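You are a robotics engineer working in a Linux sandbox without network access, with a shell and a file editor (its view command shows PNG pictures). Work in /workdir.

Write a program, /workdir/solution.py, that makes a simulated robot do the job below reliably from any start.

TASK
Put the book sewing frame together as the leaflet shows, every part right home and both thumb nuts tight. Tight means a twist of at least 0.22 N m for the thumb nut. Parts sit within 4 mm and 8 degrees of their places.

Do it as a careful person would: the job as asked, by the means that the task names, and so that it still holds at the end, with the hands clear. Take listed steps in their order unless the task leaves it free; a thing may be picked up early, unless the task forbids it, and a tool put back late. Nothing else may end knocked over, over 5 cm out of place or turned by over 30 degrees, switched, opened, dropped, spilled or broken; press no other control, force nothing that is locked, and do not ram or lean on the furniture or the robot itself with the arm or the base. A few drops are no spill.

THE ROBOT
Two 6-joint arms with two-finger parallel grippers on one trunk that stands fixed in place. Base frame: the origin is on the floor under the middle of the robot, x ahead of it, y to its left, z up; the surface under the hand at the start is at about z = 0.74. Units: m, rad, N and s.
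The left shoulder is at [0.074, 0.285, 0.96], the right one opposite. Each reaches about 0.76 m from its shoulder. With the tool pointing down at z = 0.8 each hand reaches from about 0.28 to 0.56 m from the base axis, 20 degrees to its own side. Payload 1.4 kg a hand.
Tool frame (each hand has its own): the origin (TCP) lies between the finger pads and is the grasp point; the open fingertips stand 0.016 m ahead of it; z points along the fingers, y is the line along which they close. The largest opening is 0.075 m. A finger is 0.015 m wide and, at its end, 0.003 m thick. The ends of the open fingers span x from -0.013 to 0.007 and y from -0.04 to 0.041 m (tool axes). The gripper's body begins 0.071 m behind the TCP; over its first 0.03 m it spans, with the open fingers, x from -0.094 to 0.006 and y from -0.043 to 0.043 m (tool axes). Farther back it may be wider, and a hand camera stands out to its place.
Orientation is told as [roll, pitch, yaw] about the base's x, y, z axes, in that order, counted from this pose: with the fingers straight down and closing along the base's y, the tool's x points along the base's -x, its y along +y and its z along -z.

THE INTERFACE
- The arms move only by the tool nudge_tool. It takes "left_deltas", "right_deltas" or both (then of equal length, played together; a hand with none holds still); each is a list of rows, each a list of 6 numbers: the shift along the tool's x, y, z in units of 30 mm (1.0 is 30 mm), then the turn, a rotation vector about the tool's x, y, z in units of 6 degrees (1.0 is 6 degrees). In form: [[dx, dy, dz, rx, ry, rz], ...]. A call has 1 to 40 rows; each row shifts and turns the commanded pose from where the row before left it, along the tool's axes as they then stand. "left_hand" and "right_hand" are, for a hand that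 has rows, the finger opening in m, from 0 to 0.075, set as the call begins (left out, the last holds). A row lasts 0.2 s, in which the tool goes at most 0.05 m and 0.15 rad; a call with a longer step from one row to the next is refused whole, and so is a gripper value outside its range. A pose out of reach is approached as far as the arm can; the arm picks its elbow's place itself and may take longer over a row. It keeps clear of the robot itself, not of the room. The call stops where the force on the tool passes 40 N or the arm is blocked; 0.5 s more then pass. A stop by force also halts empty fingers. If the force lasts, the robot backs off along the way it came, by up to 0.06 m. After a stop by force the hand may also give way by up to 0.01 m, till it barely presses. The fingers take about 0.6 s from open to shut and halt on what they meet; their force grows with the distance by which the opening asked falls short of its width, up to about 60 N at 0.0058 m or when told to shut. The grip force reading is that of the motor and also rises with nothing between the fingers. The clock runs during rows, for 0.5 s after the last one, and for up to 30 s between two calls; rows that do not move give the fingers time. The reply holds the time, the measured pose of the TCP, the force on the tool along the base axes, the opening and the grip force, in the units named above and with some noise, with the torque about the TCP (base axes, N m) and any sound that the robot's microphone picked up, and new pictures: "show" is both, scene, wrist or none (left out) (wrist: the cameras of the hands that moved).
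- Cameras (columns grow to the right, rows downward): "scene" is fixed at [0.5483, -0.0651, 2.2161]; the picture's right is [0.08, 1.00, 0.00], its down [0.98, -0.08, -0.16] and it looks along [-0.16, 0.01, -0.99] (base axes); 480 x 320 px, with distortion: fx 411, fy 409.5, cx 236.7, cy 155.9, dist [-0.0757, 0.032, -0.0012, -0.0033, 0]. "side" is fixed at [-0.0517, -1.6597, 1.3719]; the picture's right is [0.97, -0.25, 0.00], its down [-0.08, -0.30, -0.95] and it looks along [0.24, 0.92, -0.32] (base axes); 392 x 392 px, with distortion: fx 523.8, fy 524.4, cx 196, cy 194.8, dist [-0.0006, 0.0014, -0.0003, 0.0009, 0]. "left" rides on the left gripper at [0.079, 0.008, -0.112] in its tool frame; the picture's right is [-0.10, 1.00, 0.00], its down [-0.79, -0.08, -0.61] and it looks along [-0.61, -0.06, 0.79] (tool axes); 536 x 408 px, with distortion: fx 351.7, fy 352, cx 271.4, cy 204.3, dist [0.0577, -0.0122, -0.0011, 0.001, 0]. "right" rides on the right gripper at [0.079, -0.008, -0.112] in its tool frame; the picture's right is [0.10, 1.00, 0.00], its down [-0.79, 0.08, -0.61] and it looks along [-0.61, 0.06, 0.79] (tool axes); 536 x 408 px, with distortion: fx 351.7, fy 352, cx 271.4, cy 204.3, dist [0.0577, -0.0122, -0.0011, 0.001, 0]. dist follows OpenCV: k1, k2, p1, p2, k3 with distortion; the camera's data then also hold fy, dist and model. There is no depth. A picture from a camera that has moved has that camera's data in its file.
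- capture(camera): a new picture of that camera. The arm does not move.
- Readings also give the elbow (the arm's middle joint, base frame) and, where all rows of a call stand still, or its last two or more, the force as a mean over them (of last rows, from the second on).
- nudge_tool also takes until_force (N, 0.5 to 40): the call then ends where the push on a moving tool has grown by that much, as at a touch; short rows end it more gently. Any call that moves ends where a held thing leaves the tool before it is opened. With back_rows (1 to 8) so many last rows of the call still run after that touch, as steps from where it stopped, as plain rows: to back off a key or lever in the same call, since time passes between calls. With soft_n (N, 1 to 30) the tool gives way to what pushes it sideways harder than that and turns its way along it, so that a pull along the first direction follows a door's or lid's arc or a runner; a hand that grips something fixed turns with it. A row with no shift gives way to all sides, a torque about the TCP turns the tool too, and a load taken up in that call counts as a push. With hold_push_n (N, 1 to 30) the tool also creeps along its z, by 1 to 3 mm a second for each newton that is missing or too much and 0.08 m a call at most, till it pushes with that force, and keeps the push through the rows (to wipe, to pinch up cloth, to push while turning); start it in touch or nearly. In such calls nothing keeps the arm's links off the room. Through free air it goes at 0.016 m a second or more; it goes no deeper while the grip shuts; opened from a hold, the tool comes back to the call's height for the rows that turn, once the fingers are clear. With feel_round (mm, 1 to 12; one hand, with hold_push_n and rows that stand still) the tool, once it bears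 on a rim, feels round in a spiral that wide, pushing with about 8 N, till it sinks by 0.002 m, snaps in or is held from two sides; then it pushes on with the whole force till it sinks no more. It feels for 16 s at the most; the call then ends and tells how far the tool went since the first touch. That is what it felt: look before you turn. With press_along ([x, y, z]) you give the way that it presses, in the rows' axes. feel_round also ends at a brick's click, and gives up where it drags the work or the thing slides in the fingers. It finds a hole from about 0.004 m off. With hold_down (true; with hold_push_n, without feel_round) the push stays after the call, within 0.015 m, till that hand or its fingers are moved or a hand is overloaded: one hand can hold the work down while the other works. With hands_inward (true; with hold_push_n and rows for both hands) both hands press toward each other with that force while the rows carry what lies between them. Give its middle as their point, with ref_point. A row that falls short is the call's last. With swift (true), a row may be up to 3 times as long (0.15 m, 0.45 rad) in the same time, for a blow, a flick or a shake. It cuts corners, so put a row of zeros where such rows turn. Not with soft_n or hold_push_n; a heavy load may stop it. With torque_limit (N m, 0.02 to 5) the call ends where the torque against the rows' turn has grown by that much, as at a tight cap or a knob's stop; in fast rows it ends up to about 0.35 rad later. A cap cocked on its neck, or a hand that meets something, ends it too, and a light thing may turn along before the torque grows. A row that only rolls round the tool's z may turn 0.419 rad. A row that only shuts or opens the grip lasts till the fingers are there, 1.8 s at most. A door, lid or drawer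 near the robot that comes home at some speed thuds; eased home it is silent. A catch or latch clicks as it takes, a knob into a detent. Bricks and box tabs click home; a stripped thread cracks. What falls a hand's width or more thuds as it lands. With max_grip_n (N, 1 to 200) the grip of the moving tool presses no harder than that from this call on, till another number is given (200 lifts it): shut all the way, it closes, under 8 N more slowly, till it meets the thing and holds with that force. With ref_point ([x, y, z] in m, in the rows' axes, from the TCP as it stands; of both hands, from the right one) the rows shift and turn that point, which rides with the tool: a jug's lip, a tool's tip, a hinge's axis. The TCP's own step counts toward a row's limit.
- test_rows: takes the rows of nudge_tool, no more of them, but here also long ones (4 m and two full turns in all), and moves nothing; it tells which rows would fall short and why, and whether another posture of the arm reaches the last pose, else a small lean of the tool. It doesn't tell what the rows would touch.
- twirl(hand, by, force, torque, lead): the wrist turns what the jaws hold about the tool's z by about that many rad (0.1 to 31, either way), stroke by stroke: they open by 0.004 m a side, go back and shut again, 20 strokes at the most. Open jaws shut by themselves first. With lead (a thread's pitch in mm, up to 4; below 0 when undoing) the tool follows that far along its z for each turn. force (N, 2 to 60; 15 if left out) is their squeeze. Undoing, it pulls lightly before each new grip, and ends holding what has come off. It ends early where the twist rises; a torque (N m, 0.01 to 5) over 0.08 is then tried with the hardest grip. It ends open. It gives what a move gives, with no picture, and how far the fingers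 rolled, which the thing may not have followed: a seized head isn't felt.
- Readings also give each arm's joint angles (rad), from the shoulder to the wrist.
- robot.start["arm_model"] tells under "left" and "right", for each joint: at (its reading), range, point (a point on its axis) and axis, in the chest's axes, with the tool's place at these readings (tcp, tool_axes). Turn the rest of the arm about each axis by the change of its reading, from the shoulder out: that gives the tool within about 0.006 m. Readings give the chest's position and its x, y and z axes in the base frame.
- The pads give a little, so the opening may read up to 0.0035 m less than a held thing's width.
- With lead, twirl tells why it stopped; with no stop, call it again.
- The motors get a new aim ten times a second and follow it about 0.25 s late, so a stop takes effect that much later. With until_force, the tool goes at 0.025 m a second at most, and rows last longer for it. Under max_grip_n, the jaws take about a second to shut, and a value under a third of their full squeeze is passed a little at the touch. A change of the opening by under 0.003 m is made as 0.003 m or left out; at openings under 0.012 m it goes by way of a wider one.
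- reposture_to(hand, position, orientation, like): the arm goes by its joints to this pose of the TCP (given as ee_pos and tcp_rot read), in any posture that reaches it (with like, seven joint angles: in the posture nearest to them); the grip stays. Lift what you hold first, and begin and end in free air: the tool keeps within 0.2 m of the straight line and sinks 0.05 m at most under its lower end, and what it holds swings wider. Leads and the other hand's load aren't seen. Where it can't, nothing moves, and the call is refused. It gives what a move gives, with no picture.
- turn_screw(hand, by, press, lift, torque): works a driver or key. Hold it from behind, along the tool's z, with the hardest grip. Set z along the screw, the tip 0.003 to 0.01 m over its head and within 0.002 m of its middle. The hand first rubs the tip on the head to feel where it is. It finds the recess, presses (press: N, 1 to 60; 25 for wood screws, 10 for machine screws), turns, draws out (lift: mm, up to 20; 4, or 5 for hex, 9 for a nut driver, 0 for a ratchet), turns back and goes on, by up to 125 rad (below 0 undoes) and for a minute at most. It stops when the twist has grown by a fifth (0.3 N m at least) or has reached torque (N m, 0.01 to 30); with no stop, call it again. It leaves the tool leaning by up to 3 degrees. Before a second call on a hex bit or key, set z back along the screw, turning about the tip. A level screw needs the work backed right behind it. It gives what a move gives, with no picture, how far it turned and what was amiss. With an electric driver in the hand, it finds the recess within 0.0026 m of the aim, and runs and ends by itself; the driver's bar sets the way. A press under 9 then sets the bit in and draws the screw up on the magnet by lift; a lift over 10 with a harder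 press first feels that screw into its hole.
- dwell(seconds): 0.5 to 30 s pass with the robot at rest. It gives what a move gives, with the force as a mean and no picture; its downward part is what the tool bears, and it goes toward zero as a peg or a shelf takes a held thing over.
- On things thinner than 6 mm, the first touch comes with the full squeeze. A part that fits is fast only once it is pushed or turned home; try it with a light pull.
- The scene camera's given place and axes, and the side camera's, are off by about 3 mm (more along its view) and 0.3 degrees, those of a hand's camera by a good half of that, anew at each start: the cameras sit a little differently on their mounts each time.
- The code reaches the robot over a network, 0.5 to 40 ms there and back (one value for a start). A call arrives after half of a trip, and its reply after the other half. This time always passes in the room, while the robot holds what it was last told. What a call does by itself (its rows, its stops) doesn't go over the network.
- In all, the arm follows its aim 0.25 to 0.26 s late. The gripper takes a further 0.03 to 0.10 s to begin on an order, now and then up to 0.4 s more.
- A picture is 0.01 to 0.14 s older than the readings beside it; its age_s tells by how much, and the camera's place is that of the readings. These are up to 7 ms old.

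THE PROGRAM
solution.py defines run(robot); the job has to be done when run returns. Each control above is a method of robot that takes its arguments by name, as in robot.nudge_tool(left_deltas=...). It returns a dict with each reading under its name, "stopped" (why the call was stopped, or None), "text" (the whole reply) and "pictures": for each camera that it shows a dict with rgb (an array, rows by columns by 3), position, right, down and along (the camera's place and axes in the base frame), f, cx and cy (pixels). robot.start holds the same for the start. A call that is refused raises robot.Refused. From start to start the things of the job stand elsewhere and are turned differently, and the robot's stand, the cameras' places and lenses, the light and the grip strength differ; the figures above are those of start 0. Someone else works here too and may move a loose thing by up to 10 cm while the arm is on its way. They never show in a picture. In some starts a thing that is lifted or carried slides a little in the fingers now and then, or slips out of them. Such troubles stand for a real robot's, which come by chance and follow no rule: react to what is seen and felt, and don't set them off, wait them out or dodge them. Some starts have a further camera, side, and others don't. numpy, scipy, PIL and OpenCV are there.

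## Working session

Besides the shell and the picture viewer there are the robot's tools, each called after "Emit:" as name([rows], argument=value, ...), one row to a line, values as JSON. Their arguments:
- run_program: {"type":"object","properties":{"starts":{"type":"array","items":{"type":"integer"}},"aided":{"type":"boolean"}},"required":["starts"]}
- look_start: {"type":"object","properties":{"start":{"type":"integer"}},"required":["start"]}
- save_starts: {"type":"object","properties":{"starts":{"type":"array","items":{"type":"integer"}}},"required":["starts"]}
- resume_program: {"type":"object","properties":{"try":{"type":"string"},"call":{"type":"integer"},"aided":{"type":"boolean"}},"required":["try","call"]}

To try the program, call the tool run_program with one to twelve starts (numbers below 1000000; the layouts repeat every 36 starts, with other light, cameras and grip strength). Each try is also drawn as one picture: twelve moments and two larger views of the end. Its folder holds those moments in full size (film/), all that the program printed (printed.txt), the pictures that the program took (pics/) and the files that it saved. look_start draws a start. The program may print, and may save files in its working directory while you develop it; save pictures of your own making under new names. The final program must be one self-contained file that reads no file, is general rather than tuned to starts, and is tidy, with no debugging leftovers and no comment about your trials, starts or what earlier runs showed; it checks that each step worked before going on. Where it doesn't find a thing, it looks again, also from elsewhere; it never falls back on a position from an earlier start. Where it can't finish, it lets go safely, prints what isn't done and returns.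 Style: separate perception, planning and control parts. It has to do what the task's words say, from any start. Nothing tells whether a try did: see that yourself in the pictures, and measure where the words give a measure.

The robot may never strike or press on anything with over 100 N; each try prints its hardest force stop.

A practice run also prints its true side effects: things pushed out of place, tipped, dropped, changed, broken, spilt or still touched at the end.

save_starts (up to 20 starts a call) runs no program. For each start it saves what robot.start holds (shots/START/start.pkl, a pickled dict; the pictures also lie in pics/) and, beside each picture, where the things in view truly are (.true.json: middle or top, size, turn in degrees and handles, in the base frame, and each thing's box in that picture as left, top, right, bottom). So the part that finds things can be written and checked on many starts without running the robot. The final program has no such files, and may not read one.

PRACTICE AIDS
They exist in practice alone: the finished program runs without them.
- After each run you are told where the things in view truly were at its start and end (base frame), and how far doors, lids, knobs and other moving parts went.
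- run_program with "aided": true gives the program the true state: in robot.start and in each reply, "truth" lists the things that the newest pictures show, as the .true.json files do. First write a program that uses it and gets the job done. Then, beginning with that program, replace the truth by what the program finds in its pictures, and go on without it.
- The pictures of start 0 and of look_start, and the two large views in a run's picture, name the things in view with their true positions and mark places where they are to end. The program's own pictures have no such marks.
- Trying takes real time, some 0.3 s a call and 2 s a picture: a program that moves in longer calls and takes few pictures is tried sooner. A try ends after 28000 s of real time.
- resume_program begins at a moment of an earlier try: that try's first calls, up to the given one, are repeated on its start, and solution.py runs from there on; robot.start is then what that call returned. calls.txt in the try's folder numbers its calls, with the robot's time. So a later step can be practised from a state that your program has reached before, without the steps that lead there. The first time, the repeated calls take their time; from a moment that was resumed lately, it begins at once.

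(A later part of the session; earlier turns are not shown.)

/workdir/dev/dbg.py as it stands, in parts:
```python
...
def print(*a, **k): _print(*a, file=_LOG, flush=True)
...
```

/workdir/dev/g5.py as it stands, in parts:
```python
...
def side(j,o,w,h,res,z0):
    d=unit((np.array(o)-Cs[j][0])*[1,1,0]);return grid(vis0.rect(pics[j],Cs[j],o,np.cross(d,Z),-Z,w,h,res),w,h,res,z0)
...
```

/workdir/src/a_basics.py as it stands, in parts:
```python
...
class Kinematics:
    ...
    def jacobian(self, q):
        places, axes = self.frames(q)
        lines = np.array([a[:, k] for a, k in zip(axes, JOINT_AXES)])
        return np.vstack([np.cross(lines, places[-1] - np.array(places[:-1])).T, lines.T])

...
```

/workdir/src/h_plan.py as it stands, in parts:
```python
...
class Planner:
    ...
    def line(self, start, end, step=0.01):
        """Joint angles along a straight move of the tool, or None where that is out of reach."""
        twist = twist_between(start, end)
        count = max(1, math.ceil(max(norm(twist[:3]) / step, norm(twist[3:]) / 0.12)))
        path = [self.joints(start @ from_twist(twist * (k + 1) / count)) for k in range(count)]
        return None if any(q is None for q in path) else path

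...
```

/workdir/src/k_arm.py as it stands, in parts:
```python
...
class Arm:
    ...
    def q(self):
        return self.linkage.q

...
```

```bash
cd /workdir; sed -E 's/.*\(row/(row/; s/; no clear.*//' runs/025_start2/log.txt | cut -c1-120; cat > dev/t3.py <<'E'
import numpy as np,glob
np.set_printoptions(precision=1,suppress=True,linewidth=200)
def grav(q):
    p=np.cumsum(q[:,1:4],1); c4,s4=np.cos(q[:,4]),np.sin(q[:,4])
    t3=1.0*np.sin(p[:,2])*(.5+.5*c4); t2=t3+4.0*np.sin(p[:,1]-.25); t1=t2+6.5*np.sin(p[:,0])
    return np.stack([0*t1,t1,t2,t3,.5*s4*np.cos(p[:,2]),0*t1],1),p
for f in sorted(glob.glob('runs/025*/lag.txt')):
  L=[l.split() for l in open(f)]
  for side in('left','right'):
    D=np.array([[float(x) for x in l[2:]] for l in L if l[0]==side]); n=D[:,0]; q0,a0,prev,aim,q=np.split(D[:,1:],5,1)
    lag=(aim-q)*1e3; s=np.sign(aim-q0); g,p=grav(q); t=np.linspace(0,1,len(q)); out=[]
    for j in range(6):
        k=(abs(q-q0)[:,j]>.002)&(n==1)
        F=np.stack([1+0*t,t,g[:,j],s[:,j],s[:,j]*abs(g[:,j])],1); c=np.linalg.lstsq(F[k],lag[k,j],rcond=None)[0]; r=lag[:,j]-F@c
        kk=(n>1)&(abs(q-q0)[:,j]>.05)
        out.append(f"{c if j in(1,2,3) else c[[0,1,3]]} r{r[k].std():.1f} L{(r*s[:,j])[kk].mean():.0f}±{(r*s[:,j])[kk].std():.0f}")
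    print(side[0],' | '.join(out))
E
python dev/t3.py
```

```text
(row 2: the arm would meet the robot's body; short by 0.061 m and 0.0 rad
(row 2: the arm would meet the robot's body; short by 0.006 m and 0.0 rad
(row 2: the arm would meet the robot's body; short by 0.063 m and 0.0 rad
(row 2: the arm would meet the robot's body; short by 0.006 m and 0.0 rad
(row 2: the arm would meet the robot's body; short by 0.063 m and 0.0 rad
(row 2: the arm would meet the robot's body; short by 0.006 m and 0.0 rad
(row 2: the arm would meet the robot's body; short by 0.063 m and 0.0 rad
(row 2: the arm would meet the robot's body; short by 0.006 m and 0.0 rad
l [-1.  -0.1  5.7] r2.1 L1±2 | [-0.3 -1.4 -0.6 11.5  1.5] r3.3 L-2±7 | [-29.9   9.3   6.8  20.6  -1.9] r5.8 L-1±7 | [-0.1 -6.9 -1.2  9.9  7.6] r3.6 L-3±4 | [ 0.4  2.  12.9] r2.2 L-0±3 | [-1.5  1.   9.6] r2.3 L-1±4
r [-1.2  2.7  5.9] r2.1 L1±2 | [-4.9 -0.1 -0.2  1.7  2.7] r4.3 L1±3 | [-10.9   4.8   3.3  14.8   0.1] r8.5 L-0±5 | [-3.  -0.8  2.9  9.3  9. ] r4.4 L0±4 | [-1.9  2.4 11.3] r2.0 L-1±2 | [-2.4  5.1 12.2] r2.9 L-0±3
l [0.3 1.8 5.8] r2.0 L1±2 | [ 0.6  0.1 -0.7  7.7  1.9] r3.3 L1±3 | [-5.2 -1.8  1.  31.1 -3.8] r5.9 L1±5 | [-2.8  3.8  1.  11.3 10.5] r3.9 L-2±4 | [-0.8  2.2 12.7] r2.3 L-0±3 | [-0.6  4.8 11.2] r1.9 L-1±2
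r [ 2.1 -4.4  5.2] r1.8 L0±1 | [-2.4  1.2  0.   6.7  2.4] r2.7 L-1±3 | [-1.5 -0.5 -0.7 11.9  0.3] r5.4 L-1±7 | [ 1.8 -1.3  0.2 10.8 11.4] r3.0 L-3±8 | [ 1.  -2.5 11.6] r2.4 L-1±3 | [ 3.7 -6.6 12.6] r2.8 L-0±3
l [ 0.6 -0.1  6.7] r2.1 L1±2 | [-4.  -0.5  0.   5.4  2.5] r4.0 L-1±5 | [ 2.  -0.6 -0.4 17.1 -0.5] r5.1 L-1±6 | [-1.7 -3.4  0.5 11.  11.2] r3.6 L-0±7 | [ 1.   1.6 10.9] r2.3 L-1±3 | [ 0.4 -0.9 12.8] r2.7 L-1±3
r [-2.5  5.7  6.6] r2.1 L-0±2 | [-4.2 -2.   0.5  5.7  2.4] r3.7 L-3±9 | [11.8 -2.4 -3.3 20.1 -1.9] r6.5 L1±8 | [-4.1  4.2  0.3 12.8 11.2] r4.1 L-3±4 | [-0.2 -0.9 11.1] r2.1 L-1±2 | [-2.   4.9 10.4] r2.8 L-0±3
```

```bash
cd /workdir; cat >> dev/t3.py <<'E'
import cv2
im=np.full((660,1500,3),255,np.uint8)
for f in sorted(glob.glob('runs/025*/lag.txt')):
  L=[l.split() for l in open(f)]
  D=np.array([[float(x) for x in l[2:]] for l in L]); n=D[:,0]; q0,a0,prev,aim,q=np.split(D[:,1:],5,1)
  lag=(aim-q)*1e3; s=np.sign(aim-q0); g,p=grav(q)
  for r,j in enumerate((1,2,3)):
    for c,x in enumerate(((q[:,2]-1.6)/1.2,g[:,j]/abs(g[:,j]).max(),(q-q0)[:,j]/.04,(aim-a0)[:,j]/.09,(q-q0)[:,j-1]/.04)):
      ox,oy=150+300*c,110+220*r
      for k in(-40,-20,0,20,40): cv2.line(im,(ox-140,oy+int(k*2.3)),(ox+140,oy+int(k*2.3)),(200,200,200))
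      for i in np.flatnonzero(n==1): cv2.circle(im,(ox+int(np.clip(x[i],-1,1)*140),oy-int(lag[i,j]*2.3)),1,(0,0,255) if s[i,j]>0 else (255,0,0),-1)
cv2.imwrite('v/a.png',im)
E
python dev/t3.py >/dev/null
```

```text
(no output)
```

View /workdir/v/a.png

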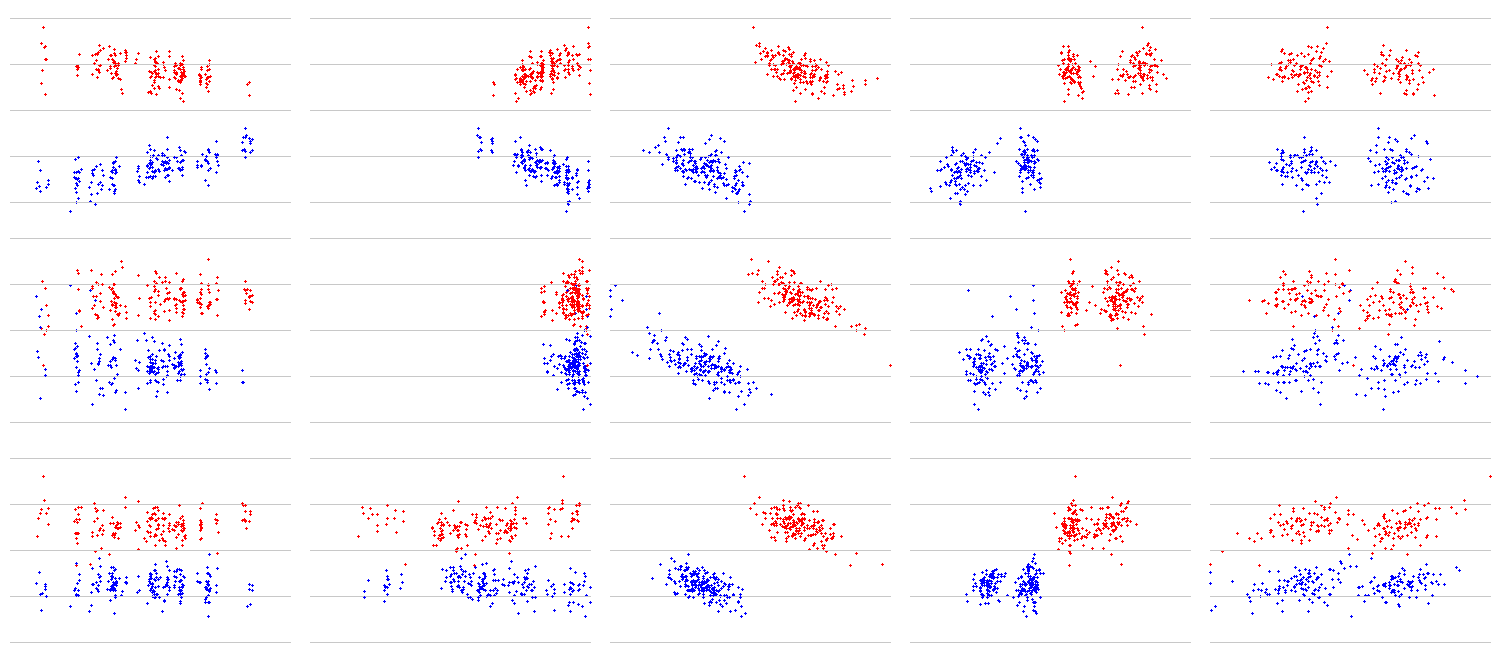

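```bash
cd /workdir; cat > dev/t4.py <<'E'
import glob
exec(open('src/a_basics.py').read())
np.set_printoptions(precision=2,suppress=True,linewidth=200)
exec('def grav'+open('dev/t3.py').read().split('def grav')[1].split('for f in')[0])
R=[];C=[];St=[];Q=[];Sg=[];N=[]
for f in sorted(glob.glob('runs/025*/lag.txt')):
  L=[l.split() for l in open(f)]
  for side in('left','right'):
    K=Kinematics([0,0,0])
    D=np.array([[float(x) for x in l[2:]] for l in L if l[0]==side]); D=D[D[:,0]==1]; q0,a0,prev,aim,q=np.split(D[:,1:],5,1)
    lag=(aim-q)*1e3; s=np.sign(aim-q0); g,p=grav(q); t=np.linspace(0,1,len(q)); r=lag*0
    for j in range(6):
        F=np.stack([1+0*t,t,s[:,j],s[:,j]*abs(g[:,j])],1); r[:,j]=lag[:,j]-F@np.linalg.lstsq(F,lag[:,j],rcond=None)[0]
    R.append(r); C.append([K.jacobian(x*[0,1,1,1,1,1])@y for x,y in zip(q,r)]); St.append((aim-a0)*1e3); Q.append(q); Sg.append(s)
R,C,St,Q,Sg=map(np.vstack,(R,C,St,Q,Sg))
print(R.std(0)); print(np.corrcoef(R.T)); print(C.std(0)); print(np.corrcoef(C.T))
c=np.linalg.lstsq(np.hstack([St,Sg]),R,rcond=None)[0]; print(c.T,(R-np.hstack([St,Sg])@c).std(0))
n=len(R)//3*3; G=R[:n].reshape(-1,3,6); print('within',G.std(1,ddof=1).mean(0)/.886)
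for lo,hi in((0,1),(1,1.5),(1.5,2),(2,3)): k=(Q[:,2]>lo)&(Q[:,2]<hi); print(lo,k.sum(),R[k].std(0),C[k].std(0))
E
python dev/t4.py
```

```text
[2.03 3.79 6.52 3.96 2.31 2.59]
[[ 1.    0.04  0.02 -0.03  0.48  0.54]
 [ 0.04  1.   -0.63  0.49  0.05 -0.04]
 [ 0.02 -0.63  1.   -0.71 -0.06  0.08]
 [-0.03  0.49 -0.71  1.    0.09 -0.03]
 [ 0.48  0.05 -0.06  0.09  1.    0.32]
 [ 0.54 -0.04  0.08 -0.03  0.32  1.  ]]
[1.06 0.71 1.43 2.15 4.34 2.18]
[[ 1.   -0.06  0.59 -0.04 -0.67  0.07]
 [-0.06  1.   -0.03  0.1   0.02  0.21]
 [ 0.59 -0.03  1.   -0.04 -0.79  0.03]
 [-0.04  0.1  -0.04  1.   -0.01 -0.04]
 [-0.67  0.02 -0.79 -0.01  1.   -0.05]
 [ 0.07  0.21  0.03 -0.04 -0.05  1.  ]]
[[-0.03  0.01 -0.   -0.    0.02 -0.    0.5  -0.27 -0.17  0.36 -0.35  0.07]
 [-0.02  0.01  0.01  0.01 -0.01 -0.01  0.26 -0.52 -0.63  0.17  0.26  0.22]
 [ 0.04 -0.02  0.01 -0.02  0.   -0.   -0.78 -0.22 -0.09 -0.08  0.07  0.1 ]
 [ 0.03  0.02  0.01  0.04  0.01  0.   -0.59 -0.2  -0.3  -1.09 -0.28 -0.21]
 [ 0.01 -0.   -0.   -0.01  0.01  0.   -0.23  0.09  0.08  0.37 -0.39  0.05]
 [-0.    0.    0.   -0.    0.02  0.03 -0.01 -0.16  0.02 -0.04 -0.26 -0.84]] [1.98 3.73 6.34 3.87 2.28 2.52]
within [1.78 3.36 5.65 3.73 2.14 2.48]
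0 44 [ 1.91  5.22 11.76  5.15  2.27  2.37] [1.64 0.9  3.06 1.99 8.44 1.81]
1 107 [1.93 3.65 6.9  4.25 2.67 2.64] [1.   0.76 1.15 2.44 3.49 2.45]
1.5 173 [1.99 3.44 4.68 3.41 2.08 2.55] [0.91 0.62 0.98 2.01 3.7  2.17]
2 72 [2.31 3.57 4.74 3.89 2.29 2.7 ] [1.02 0.66 1.08 2.07 3.   1.94]
```

```bash
cd /workdir && ls && wc -l src/* dev/*.py && cat src/a_basics.py
```

```text
dev
pics
runs
shots
solution.py
src
start0
v
   148 src/a_basics.py
   168 src/b_shapes.py
    98 src/c_parts.py
   146 src/d_vision.py
   152 src/e_world.py
   109 src/f_eyes.py
   117 src/h_plan.py
   174 src/k_arm.py
    26 dev/c1.py
    32 dev/c2.py
    53 dev/dbg.py
     9 dev/e1.py
    18 dev/e10r.py
    17 dev/e11r.py
    19 dev/e12r.py
    28 dev/e13r.py
    22 dev/e14r.py
    15 dev/e2.py
    23 dev/e3.py
    28 dev/e4.py
    14 dev/e5.py
    14 dev/e6.py
    70 dev/e7.py
    11 dev/e7r.py
    34 dev/e8r.py
    25 dev/e9r.py
     4 dev/ed.py
    30 dev/g1.py
    34 dev/g2.py
    16 dev/g3.py
    43 dev/g4.py
    50 dev/g5.py
    15 dev/lay.py
    72 dev/lib0.py
    15 dev/mont.py
    15 dev/p6.py
     7 dev/t1.py
    14 dev/t2.py
    29 dev/t3.py
    19 dev/t4.py
    56 dev/vis0.py
  1989 total
"""Puts the book sewing frame together: anchors, uprights, collars, crossbar, thumb nuts, hangers.

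Units are m, rad and N. A pose is a 4 x 4 matrix, and a twist is a shift followed by a rotation vector.
"""
import functools
import itertools
import math
from collections import namedtuple

import cv2
import numpy as np
from scipy.ndimage import gaussian_filter1d
from scipy.spatial.transform import Rotation

# ======================================================================================================
# Geometry
# ======================================================================================================

MM = 0.001
DEG = math.pi / 180
X, Y, Z = np.eye(3)
SIDES = {"left": 1, "right": -1}


class Setback(Exception):
    """A step did not work out."""


def norm(v):
    return np.linalg.norm(v, axis=-1)


def unit(v):
    v = np.asarray(v, float)
    return v / np.maximum(norm(v), 1e-12)[..., None]


def rot_x(a):
    c, s = math.cos(a), math.sin(a)
    return np.array([[1, 0, 0], [0, c, -s], [0, s, c]])


def rot_y(a):
    c, s = math.cos(a), math.sin(a)
    return np.array([[c, 0, s], [0, 1, 0], [-s, 0, c]])


def rot_z(a):
    c, s = math.cos(a), math.sin(a)
    return np.array([[c, -s, 0], [s, c, 0], [0, 0, 1]])


def rot(vector):
    return cv2.Rodrigues(np.array(vector, float))[0]


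def rot_vector(matrix):
    skew = np.array([matrix[2, 1] - matrix[1, 2], matrix[0, 2] - matrix[2, 0], matrix[1, 0] - matrix[0, 1]]) / 2
    sine, cosine = math.sqrt(skew @ skew), (matrix[0, 0] + matrix[1, 1] + matrix[2, 2] - 1) / 2
    if cosine < -0.99:
        return Rotation.from_matrix(matrix[:3, :3]).as_rotvec()
    return skew if sine < 1e-9 else skew * math.atan2(sine, cosine) / sine


def pose(place=(0, 0, 0), axes=None):
    out = np.eye(4)
    out[:3, 3] = place
    if axes is not None:
        out[:3, :3] = axes
    return out


def inverse(t):
    return pose(-t[:3, 3] @ t[:3, :3], t[:3, :3].T)


def apply(t, points):
    return np.asarray(points) @ t[:3, :3].T + t[:3, 3]


def from_twist(twist):
    return pose(twist[:3], rot(twist[3:6]))


def twist_between(a, b):
    """The twist, in the axes of a, that takes pose a to pose b."""
    step = inverse(a) @ b
    return np.concatenate([step[:3, 3], rot_vector(step)])


def heading(t):
    return math.atan2(t[1, 0], t[0, 0])


def turned_about(point, axes):
    return pose(point - axes @ point, axes)


# ------------------------------------------------------------------------------------------------------
# The arms. Joints: base yaw, shoulder, elbow, wrist pitch, wrist yaw, roll.
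# ------------------------------------------------------------------------------------------------------

LINKS = np.array([[0.02, 0, 0], [0, 0, 0.264], [-0.06, 0, 0.245], [0, 0, 0.074], [0, 0, 0], [0.044, 0, 0.1663]])
JOINT_TURNS = (rot_z, rot_y, rot_y, rot_y, rot_x, rot_z)
JOINT_AXES = (2, 1, 1, 1, 0, 2)


class Kinematics:
    def __init__(self, base):
        self.base = np.asarray(base, float)

    def frames(self, q):
        """The places of the six joints and the TCP, and the axes of the link behind each joint."""
        places, axes, turn = [self.base], [], np.eye(3)
        for angle, joint_turn, link in zip(q, JOINT_TURNS, LINKS):
            turn = turn @ joint_turn(angle)
            axes.append(turn)
            places.append(places[-1] + turn @ link)
        return places, axes

    def tool(self, q):
        places, axes = self.frames(q)
        return pose(places[-1], axes[-1])

    def jacobian(self, q):
        places, axes = self.frames(q)
        lines = np.array([a[:, k] for a, k in zip(axes, JOINT_AXES)])
        return np.vstack([np.cross(lines, places[-1] - np.array(places[:-1])).T, lines.T])

    def joints(self, tool):
        """The joint angles for a tool pose, or None where the arm is too short."""
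        wrist = tool[:3, 3] - tool[:3, :3] @ LINKS[5] - self.base
        yaw = math.atan2(wrist[1], wrist[0])
        m = rot_z(-yaw) @ tool[:3, :3]
        pitch = math.atan2(m[0, 2], m[2, 2]) % (2 * math.pi)
        out = math.hypot(wrist[0], wrist[1]) - LINKS[0, 0] - LINKS[3, 2] * math.sin(pitch)
        up = wrist[2] - LINKS[3, 2] * math.cos(pitch)
        upper, fore = LINKS[1, 2], math.hypot(LINKS[2, 0], LINKS[2, 2])
        cosine = (out * out + up * up - upper * upper - fore * fore) / (2 * upper * fore)
        if abs(cosine) > 1:
            return None
        bend = math.acos(cosine)
        shoulder = math.atan2(out, up) - math.atan2(fore * math.sin(bend), upper + fore * cosine)
        elbow = bend + math.atan2(-LINKS[2, 0], LINKS[2, 2])
        return np.array([yaw, shoulder, elbow, pitch - shoulder - elbow,
                         math.asin(max(-1.0, min(1.0, -m[1, 2]))), math.atan2(m[1, 0], m[1, 1])])
```

```bash
cd /workdir && cat src/b_shapes.py src/c_parts.py
```

```text
# ------------------------------------------------------------------------------------------------------
# Shapes: solids for clearance and occlusion, edges for matching against pictures
# ------------------------------------------------------------------------------------------------------

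# For each kind of edge: how log(red, green, blue) falls when it is crossed from the inside out (ANY takes every
# contrast), and how vague its place is.
WOOD, WALNUT, HOLE, BRASS, TEAL, RED, BLACK, GLEAM, ANY = range(9)
CONTRASTS = np.array([[1, -1, 0], [1, -1, 0], [0.33, 0.33, 0.33], [0.5, 0.5, -1], [-1, 0, 1], [1, -1, 0],
                      [0, -1, 0], [0, 0, 1], [0, 0, 0]], np.float32)
VAGUENESS = np.array([0.3, 0.3, 0.2, 0.3, 0.25, 0.25, 0.3, 0.9, 0.35]) * MM

Solid = namedtuple("Solid", "centre half round")
Edges = namedtuple("Edges", "points tangents outward kinds")


def spaced(length, step):
    count = max(1, round(length / step))
    return ((np.arange(count) + 0.5) / count - 0.5) * length * 0.9


class Shape:
    """Boxes and upright cylinders, given in mm."""

    def __init__(self, kind, step):
        self.kind, self.step = kind, step * MM
        self.solids = []
        self.corners = np.zeros((0, 15))
        self.rods = np.zeros((0, 5))
        self.surface = np.zeros((0, 3))

    def _edge(self, point, tangent, first, second, kind, bevel=0.0, crease=False):
        """One sample of the edge between two faces with the given normals."""
        row = np.concatenate([point - bevel * (first + second), tangent, first, second, [kind, bevel, crease]])
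        self.corners = np.vstack([self.corners, row])
        if kind != HOLE:
            self.surface = np.vstack([self.surface, point])

    def box(self, centre, size, kind=None, bevel=0.0, creases=True):
        centre, half = np.array(centre) * MM, np.array(size) * MM / 2
        self.solids.append(Solid(centre, half, False))
        for along, a, b in ((X, Y, Z), (Y, Z, X), (Z, X, Y)):
            for sign_a, sign_b, t in itertools.product((1, -1), (1, -1), spaced(2 * half @ along, self.step)):
                first, second = sign_a * a, sign_b * b
                self._edge(centre + half * (first + second) + t * along, along, first, second,
                           self.kind if kind is None else kind, bevel * MM, creases)
        return self

    def cylinder(self, diameter, low, high, kind=None, bevel=0.0, ends=(-1, 1)):
        kind = self.kind if kind is None else kind
        radius, centre, half = diameter * MM / 2, Z * (low + high) * MM / 2, (high - low) * MM / 2
        self.solids.append(Solid(centre, np.array([radius, radius, half]), True))
        for end, out in itertools.product(ends, self._spokes(radius)):
            self._edge(centre + radius * out + end * half * Z, np.cross(Z, out), out, end * Z, kind, bevel * MM)
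        for t in spaced(2 * (half - bevel * MM), self.step):
            self.rods = np.vstack([self.rods, [*(centre + t * Z), radius, kind]])
            self.surface = np.vstack([self.surface, centre + t * Z + radius * np.array([X, -X, Y, -Y])])
        return self

    def gleam(self, width, low, high):
        """The bright streak along a steel rod."""
        for t in spaced((high - low) * MM, self.step):
            self.rods = np.vstack([self.rods, [0, 0, (low + high) * MM / 2 + t, width * MM / 2, GLEAM]])
        return self

    def knob(self, diameter, height, lobes, wave):
        """A cylinder with a wavy rim."""
        radius, half, count = diameter * MM / 2, height * MM / 2, 6 * lobes
        self.solids.append(Solid(half * Z, np.array([(1 - wave) * radius] * 2 + [half]), True))
        angles = 2 * math.pi * np.arange(count) / count
        rim = np.array([rot_z(a) @ X * radius * (1 + wave * math.cos(lobes * a)) for a in angles])
        sides = unit(np.roll(rim, -1, 0) - rim)
        for point, before, after in zip(rim, np.roll(sides, 1, 0), sides):
            along = unit(before + after)
            for end in (-1, 1):
                self._edge(point + (1 + end) * half * Z, along, np.cross(along, Z), end * Z, self.kind, 0.8 * MM)
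            for t in spaced(2 * half, self.step):
                self._edge(point + (half + t) * Z, Z, np.cross(before, Z), np.cross(after, Z), self.kind)
        return self

    def window(self, level, length, height, thickness, kind):
        """An opening through a plate that stands in the x-z plane."""
        for along, out, size, depth in ((X, Z, length, height), (Z, X, height, length)):
            for sign, face, t in itertools.product((1, -1), (Y, -Y), spaced(0.6 * size * MM, self.step)):
                point = t * along + (level * Z + sign * out * depth / 2 + face * thickness / 2) * MM
                self._edge(point, along, face, -sign * out, kind)
                self.corners[-1, 14] = -1
        return self

    def round_hole(self, centre, diameter, face=Z):
        radius = diameter * MM / 2
        for out in self._spokes(radius):
            self._edge(np.array(centre) * MM + radius * out, np.cross(Z, out), face, -out, HOLE)
        return self

    def square_hole(self, centre, length, width, face=Z):
        across = np.cross(face, X)
        for along, out, size, depth in ((X, across, length, width), (across, X, width, length)):
            for sign, t in itertools.product((1, -1), spaced(0.85 * size * MM, min(self.step, 3 * MM))):
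                point = np.array(centre) * MM + t * along + sign * out * depth * MM / 2
                self._edge(point, along, face, -sign * out, HOLE)
        return self

    def middle(self):
        return (self.surface.min(0) + self.surface.max(0)) / 2

    def radius(self):
        return norm(self.surface - self.middle).max() + 0.01

    def _spokes(self, radius):
        count = max(12, round(2 * math.pi * radius / self.step))
        return [rot_z(2 * math.pi * k / count) @ X for k in range(count)]

    def edges(self, eye):
        """The edge samples that face an eye at this place."""
        c = self.corners
        core, tangent, first, second = c[:, 0:3], c[:, 3:6], c[:, 6:9], c[:, 9:12]
        kind, bevel, crease = c[:, 12].astype(int), c[:, 13:14], c[:, 14] > 0
        sight = unit(eye - core)
        a, b = (sight * first).sum(1), (sight * second).sum(1)
        out = unit(np.cross(tangent, sight))
        out *= np.sign((out * (first + second)).sum(1))[:, None]
        rim = (kind == HOLE) & (a > 0.15)
        outline = (kind != HOLE) & (a * b < 0) & ((c[:, 14] >= 0) | (abs(a) > 0.55))
        inner = (kind != HOLE) & crease & (np.minimum(a, b) > 0.2)
        points = core + bevel * np.where(inner[:, None], unit(first + second), out)
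        out[rim] = second[rim]
        keep = rim | outline | inner
        found = [(points[keep], tangent[keep], out[keep], np.where(inner, ANY, kind)[keep])]
        if len(self.rods):
            centre, radius = self.rods[:, :3], self.rods[:, 3:4]
            level = (eye - centre) * [1, 1, 0]
            near = np.minimum(radius / np.maximum(norm(level), 1e-6)[:, None], 1)
            centre = centre + 4.5 * MM * unit(eye - centre) / norm(unit(eye - centre)[:, :2]).clip(0.3)[:, None] * (self.rods[:, 4:] == GLEAM)
            for sign in (1, -1):
                out = near * unit(level) + sign * np.sqrt(1 - near ** 2) * np.cross(Z, unit(level))
                found.append((centre + radius * out, np.tile(Z, (len(out), 1)), out, self.rods[:, 4].astype(int)))
        return Edges(*(np.concatenate(column) for column in zip(*found)))

    def hides(self, eye, points, grow):
        """Which of the points lie in or behind the shape, grown by a margin."""
        hidden = np.zeros(len(points), bool)
        sight = points - eye
        sight = np.where(abs(sight) < 1e-9, 1e-9, sight)
        for centre, half, is_round in self.solids:
            origin, half = eye - centre, half + grow
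            a, b = (-half - origin) / sight, (half - origin) / sight
            enter, leave = np.minimum(a, b).max(1), np.maximum(a, b).min(1)
            if is_round:
                square = (sight[:, :2] ** 2).sum(1)
                middle = -(sight[:, :2] @ origin[:2]) / square
                chord = np.sqrt(np.maximum(middle ** 2 - (origin[:2] @ origin[:2] - half[0] ** 2) / square, 0))
                enter, leave = np.maximum(enter, middle - chord), np.minimum(leave, middle + chord)
            hidden |= np.maximum(enter, 0) < np.minimum(leave, 1)
        return hidden

    def distance(self, points):
        """The signed distance of points from the shape."""
        best = np.inf
        for centre, half, is_round in self.solids:
            d = abs(points - centre) - half
            if is_round:
                d = np.stack([norm((points - centre)[..., :2]) - half[0], d[..., 2]], -1)
            best = np.minimum(best, norm(np.maximum(d, 0)) + np.minimum(d.max(-1), 0))
        return best


# ------------------------------------------------------------------------------------------------------
# The kit. Each part's frame lies at the middle of its lower end, z up as it sits in the finished frame.
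# ------------------------------------------------------------------------------------------------------

POSTS = (-132, 132)
TAPES = (-81, -27, 27, 81)
SLOT_LINE = -40


def bed_shape():
    shape = Shape(WOOD, 6).box((0, 0, 13), (320, 150, 26))
    for x in POSTS:
        shape.square_hole((x, SLOT_LINE, 26), 17, 17)
    for x in TAPES:
        shape.square_hole((x, SLOT_LINE, 26), 29.4, 5.2)
    return shape


def stand_shape(outer):
    shape = Shape(WALNUT, 5).box((0, 0, 14), (180, 125, 28))
    return shape.square_hole((0, 37.5, 28), 15.6, 5).square_hole((-60.5 * outer, 37.5, 28), 15.6, 5)


def anchor_shape():
    shape = Shape(BRASS, 2).box((0, 0, 17), (28, 4, 34), bevel=0.5, creases=False)
    return shape.window(21, 17, 10, 4, BRASS)


def upright_shape():
    shape = Shape(WOOD, 4).box((0, 0, 9), (16, 16, 18), kind=ANY)
    shape.cylinder(27, 18, 29).cylinder(21, 31, 113, ends=()).cylinder(27, 115, 128)
    return shape.cylinder(7.8, 128, 180, kind=BLACK, bevel=1, ends=(1,)).gleam(5.6, 130, 170)


def collar_shape():
    shape = Shape(TEAL, 2.5).cylinder(30, 0, 20, bevel=1.2)
    return shape.round_hole((0, 0, 20), 8.7).round_hole((0, 0, 0), 8.7, -Z)


def crossbar_shape():
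    shape = Shape(WOOD, 5).box((0, 0, 8), (304, 28, 16))
    for z, face in ((16, Z), (0, -Z)):
        for x in POSTS:
            shape.round_hole((x, 0, z), 9.6, face)
        for x in TAPES:
            shape.square_hole((x, 0, z), 15.2, 4.8, face)
    return shape


def nut_shape():
    return Shape(RED, 2.5).knob(36, 18, 8, 0.04).round_hole((0, 0, 18), 8.7).round_hole((0, 0, 0), 8.7, -Z)


def hanger_shape():
    shape = Shape(ANY, 2).box((0, 0, 21), (14, 3.5, 42), bevel=0.3, creases=False).window(8.7, 9, 8.5, 3.5, ANY)
    return shape.cylinder(20, 42, 56, kind=BLACK, bevel=2)


SHAPES = {"bed": bed_shape(), "anchor": anchor_shape(), "upright": upright_shape(), "collar": collar_shape(),
          "crossbar": crossbar_shape(), "nut": nut_shape(), "hanger": hanger_shape()}

# One finger in tool axes, y counted outward from its pad: two convex pieces and the outline that the camera sees.
FINGER_END = np.array([[6.5, 0, 16], [6.5, 2.8, 16], [-7.5, 0, 14], [-7.5, 2.8, 14]]) * MM
FINGER_KNEE = np.array([[6.5, 0, -12], [6.5, 7.5, -12], [-29, 0, -12], [-29, 7.5, -12]]) * MM
FINGER_ROOT = np.array([[6.7, 0, -56], [6.7, 25, -56], [-72, 0, -56], [-72, 25, -56]]) * MM
FINGER_OUTLINE = np.array([[[6.2, 2.65, 15.5], [6.3, 7.45, -11.9]], [[6.3, 7.45, -11.9], [6.6, 21.2, -45.8]],
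                           [[5.0, 0.2, 16.05], [-7.5, -0.25, 13.85]], [[-7.5, -0.25, 13.85], [-45.2, 1.65, -30.7]],
                           [[5.7, 1.55, 15.75], [5.5, 1.3, 15.85]]]) * MM
WIDEST = 0.075


def hand_balls(opening):
    """Balls (x, y, z, radius) in tool axes that stand for a hand with its camera. The fingers come first."""
    rings = [FINGER_END + t * (FINGER_KNEE - FINGER_END) for t in (0, 0.25, 0.5, 0.75)]
    rings += [FINGER_KNEE + t * (FINGER_ROOT - FINGER_KNEE) for t in (0, 0.25, 0.5, 0.75, 1)]
    finger = np.vstack([np.linspace(ring[k], ring[k + 2], 3 + n // 2) for n, ring in enumerate(rings) for k in (0, 1)])
    finger = np.column_stack([finger + Y * opening / 2, np.zeros(len(finger))])
    reach = max(0.03, opening / 2 + 0.012)
    body = [[x, y, -0.08, 0.016] for x in np.linspace(-0.082, -0.006, 5) for y in np.linspace(-reach, reach, 6)]
    motors = [[-0.044, 0, z, 0.034] for z in (-0.115, -0.145, -0.175)]
    camera = [[x, 0, -0.126, 0.013] for x in (0.0, 0.02, 0.04, 0.06)] + [[0.085, 0, -0.12, 0.024]]
    return np.vstack([finger, finger * [1, -1, 1, 1], body, motors, camera])


def arm_balls(kinematics, q):
    """Balls in base axes that stand for an arm from its shoulder to its wrist."""
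    places, axes = kinematics.frames(q)
    knee = places[2] + axes[2] @ [-0.06, 0, 0.03]
    centres = [places[1] + t * (places[2] - places[1]) for t in (0, 0.25, 0.5, 0.75, 1)]
    centres += [knee + t * (places[3] - knee) for t in (0, 0.25, 0.5, 0.75, 1)]
    centres += [places[4] + axes[3] @ [-0.06, 0, 0]]
    return np.column_stack([centres, np.full(len(centres), 0.045)])


def placed_balls(tool, balls):
    return np.column_stack([apply(tool, balls[:, :3]), balls[:, 3]])
```

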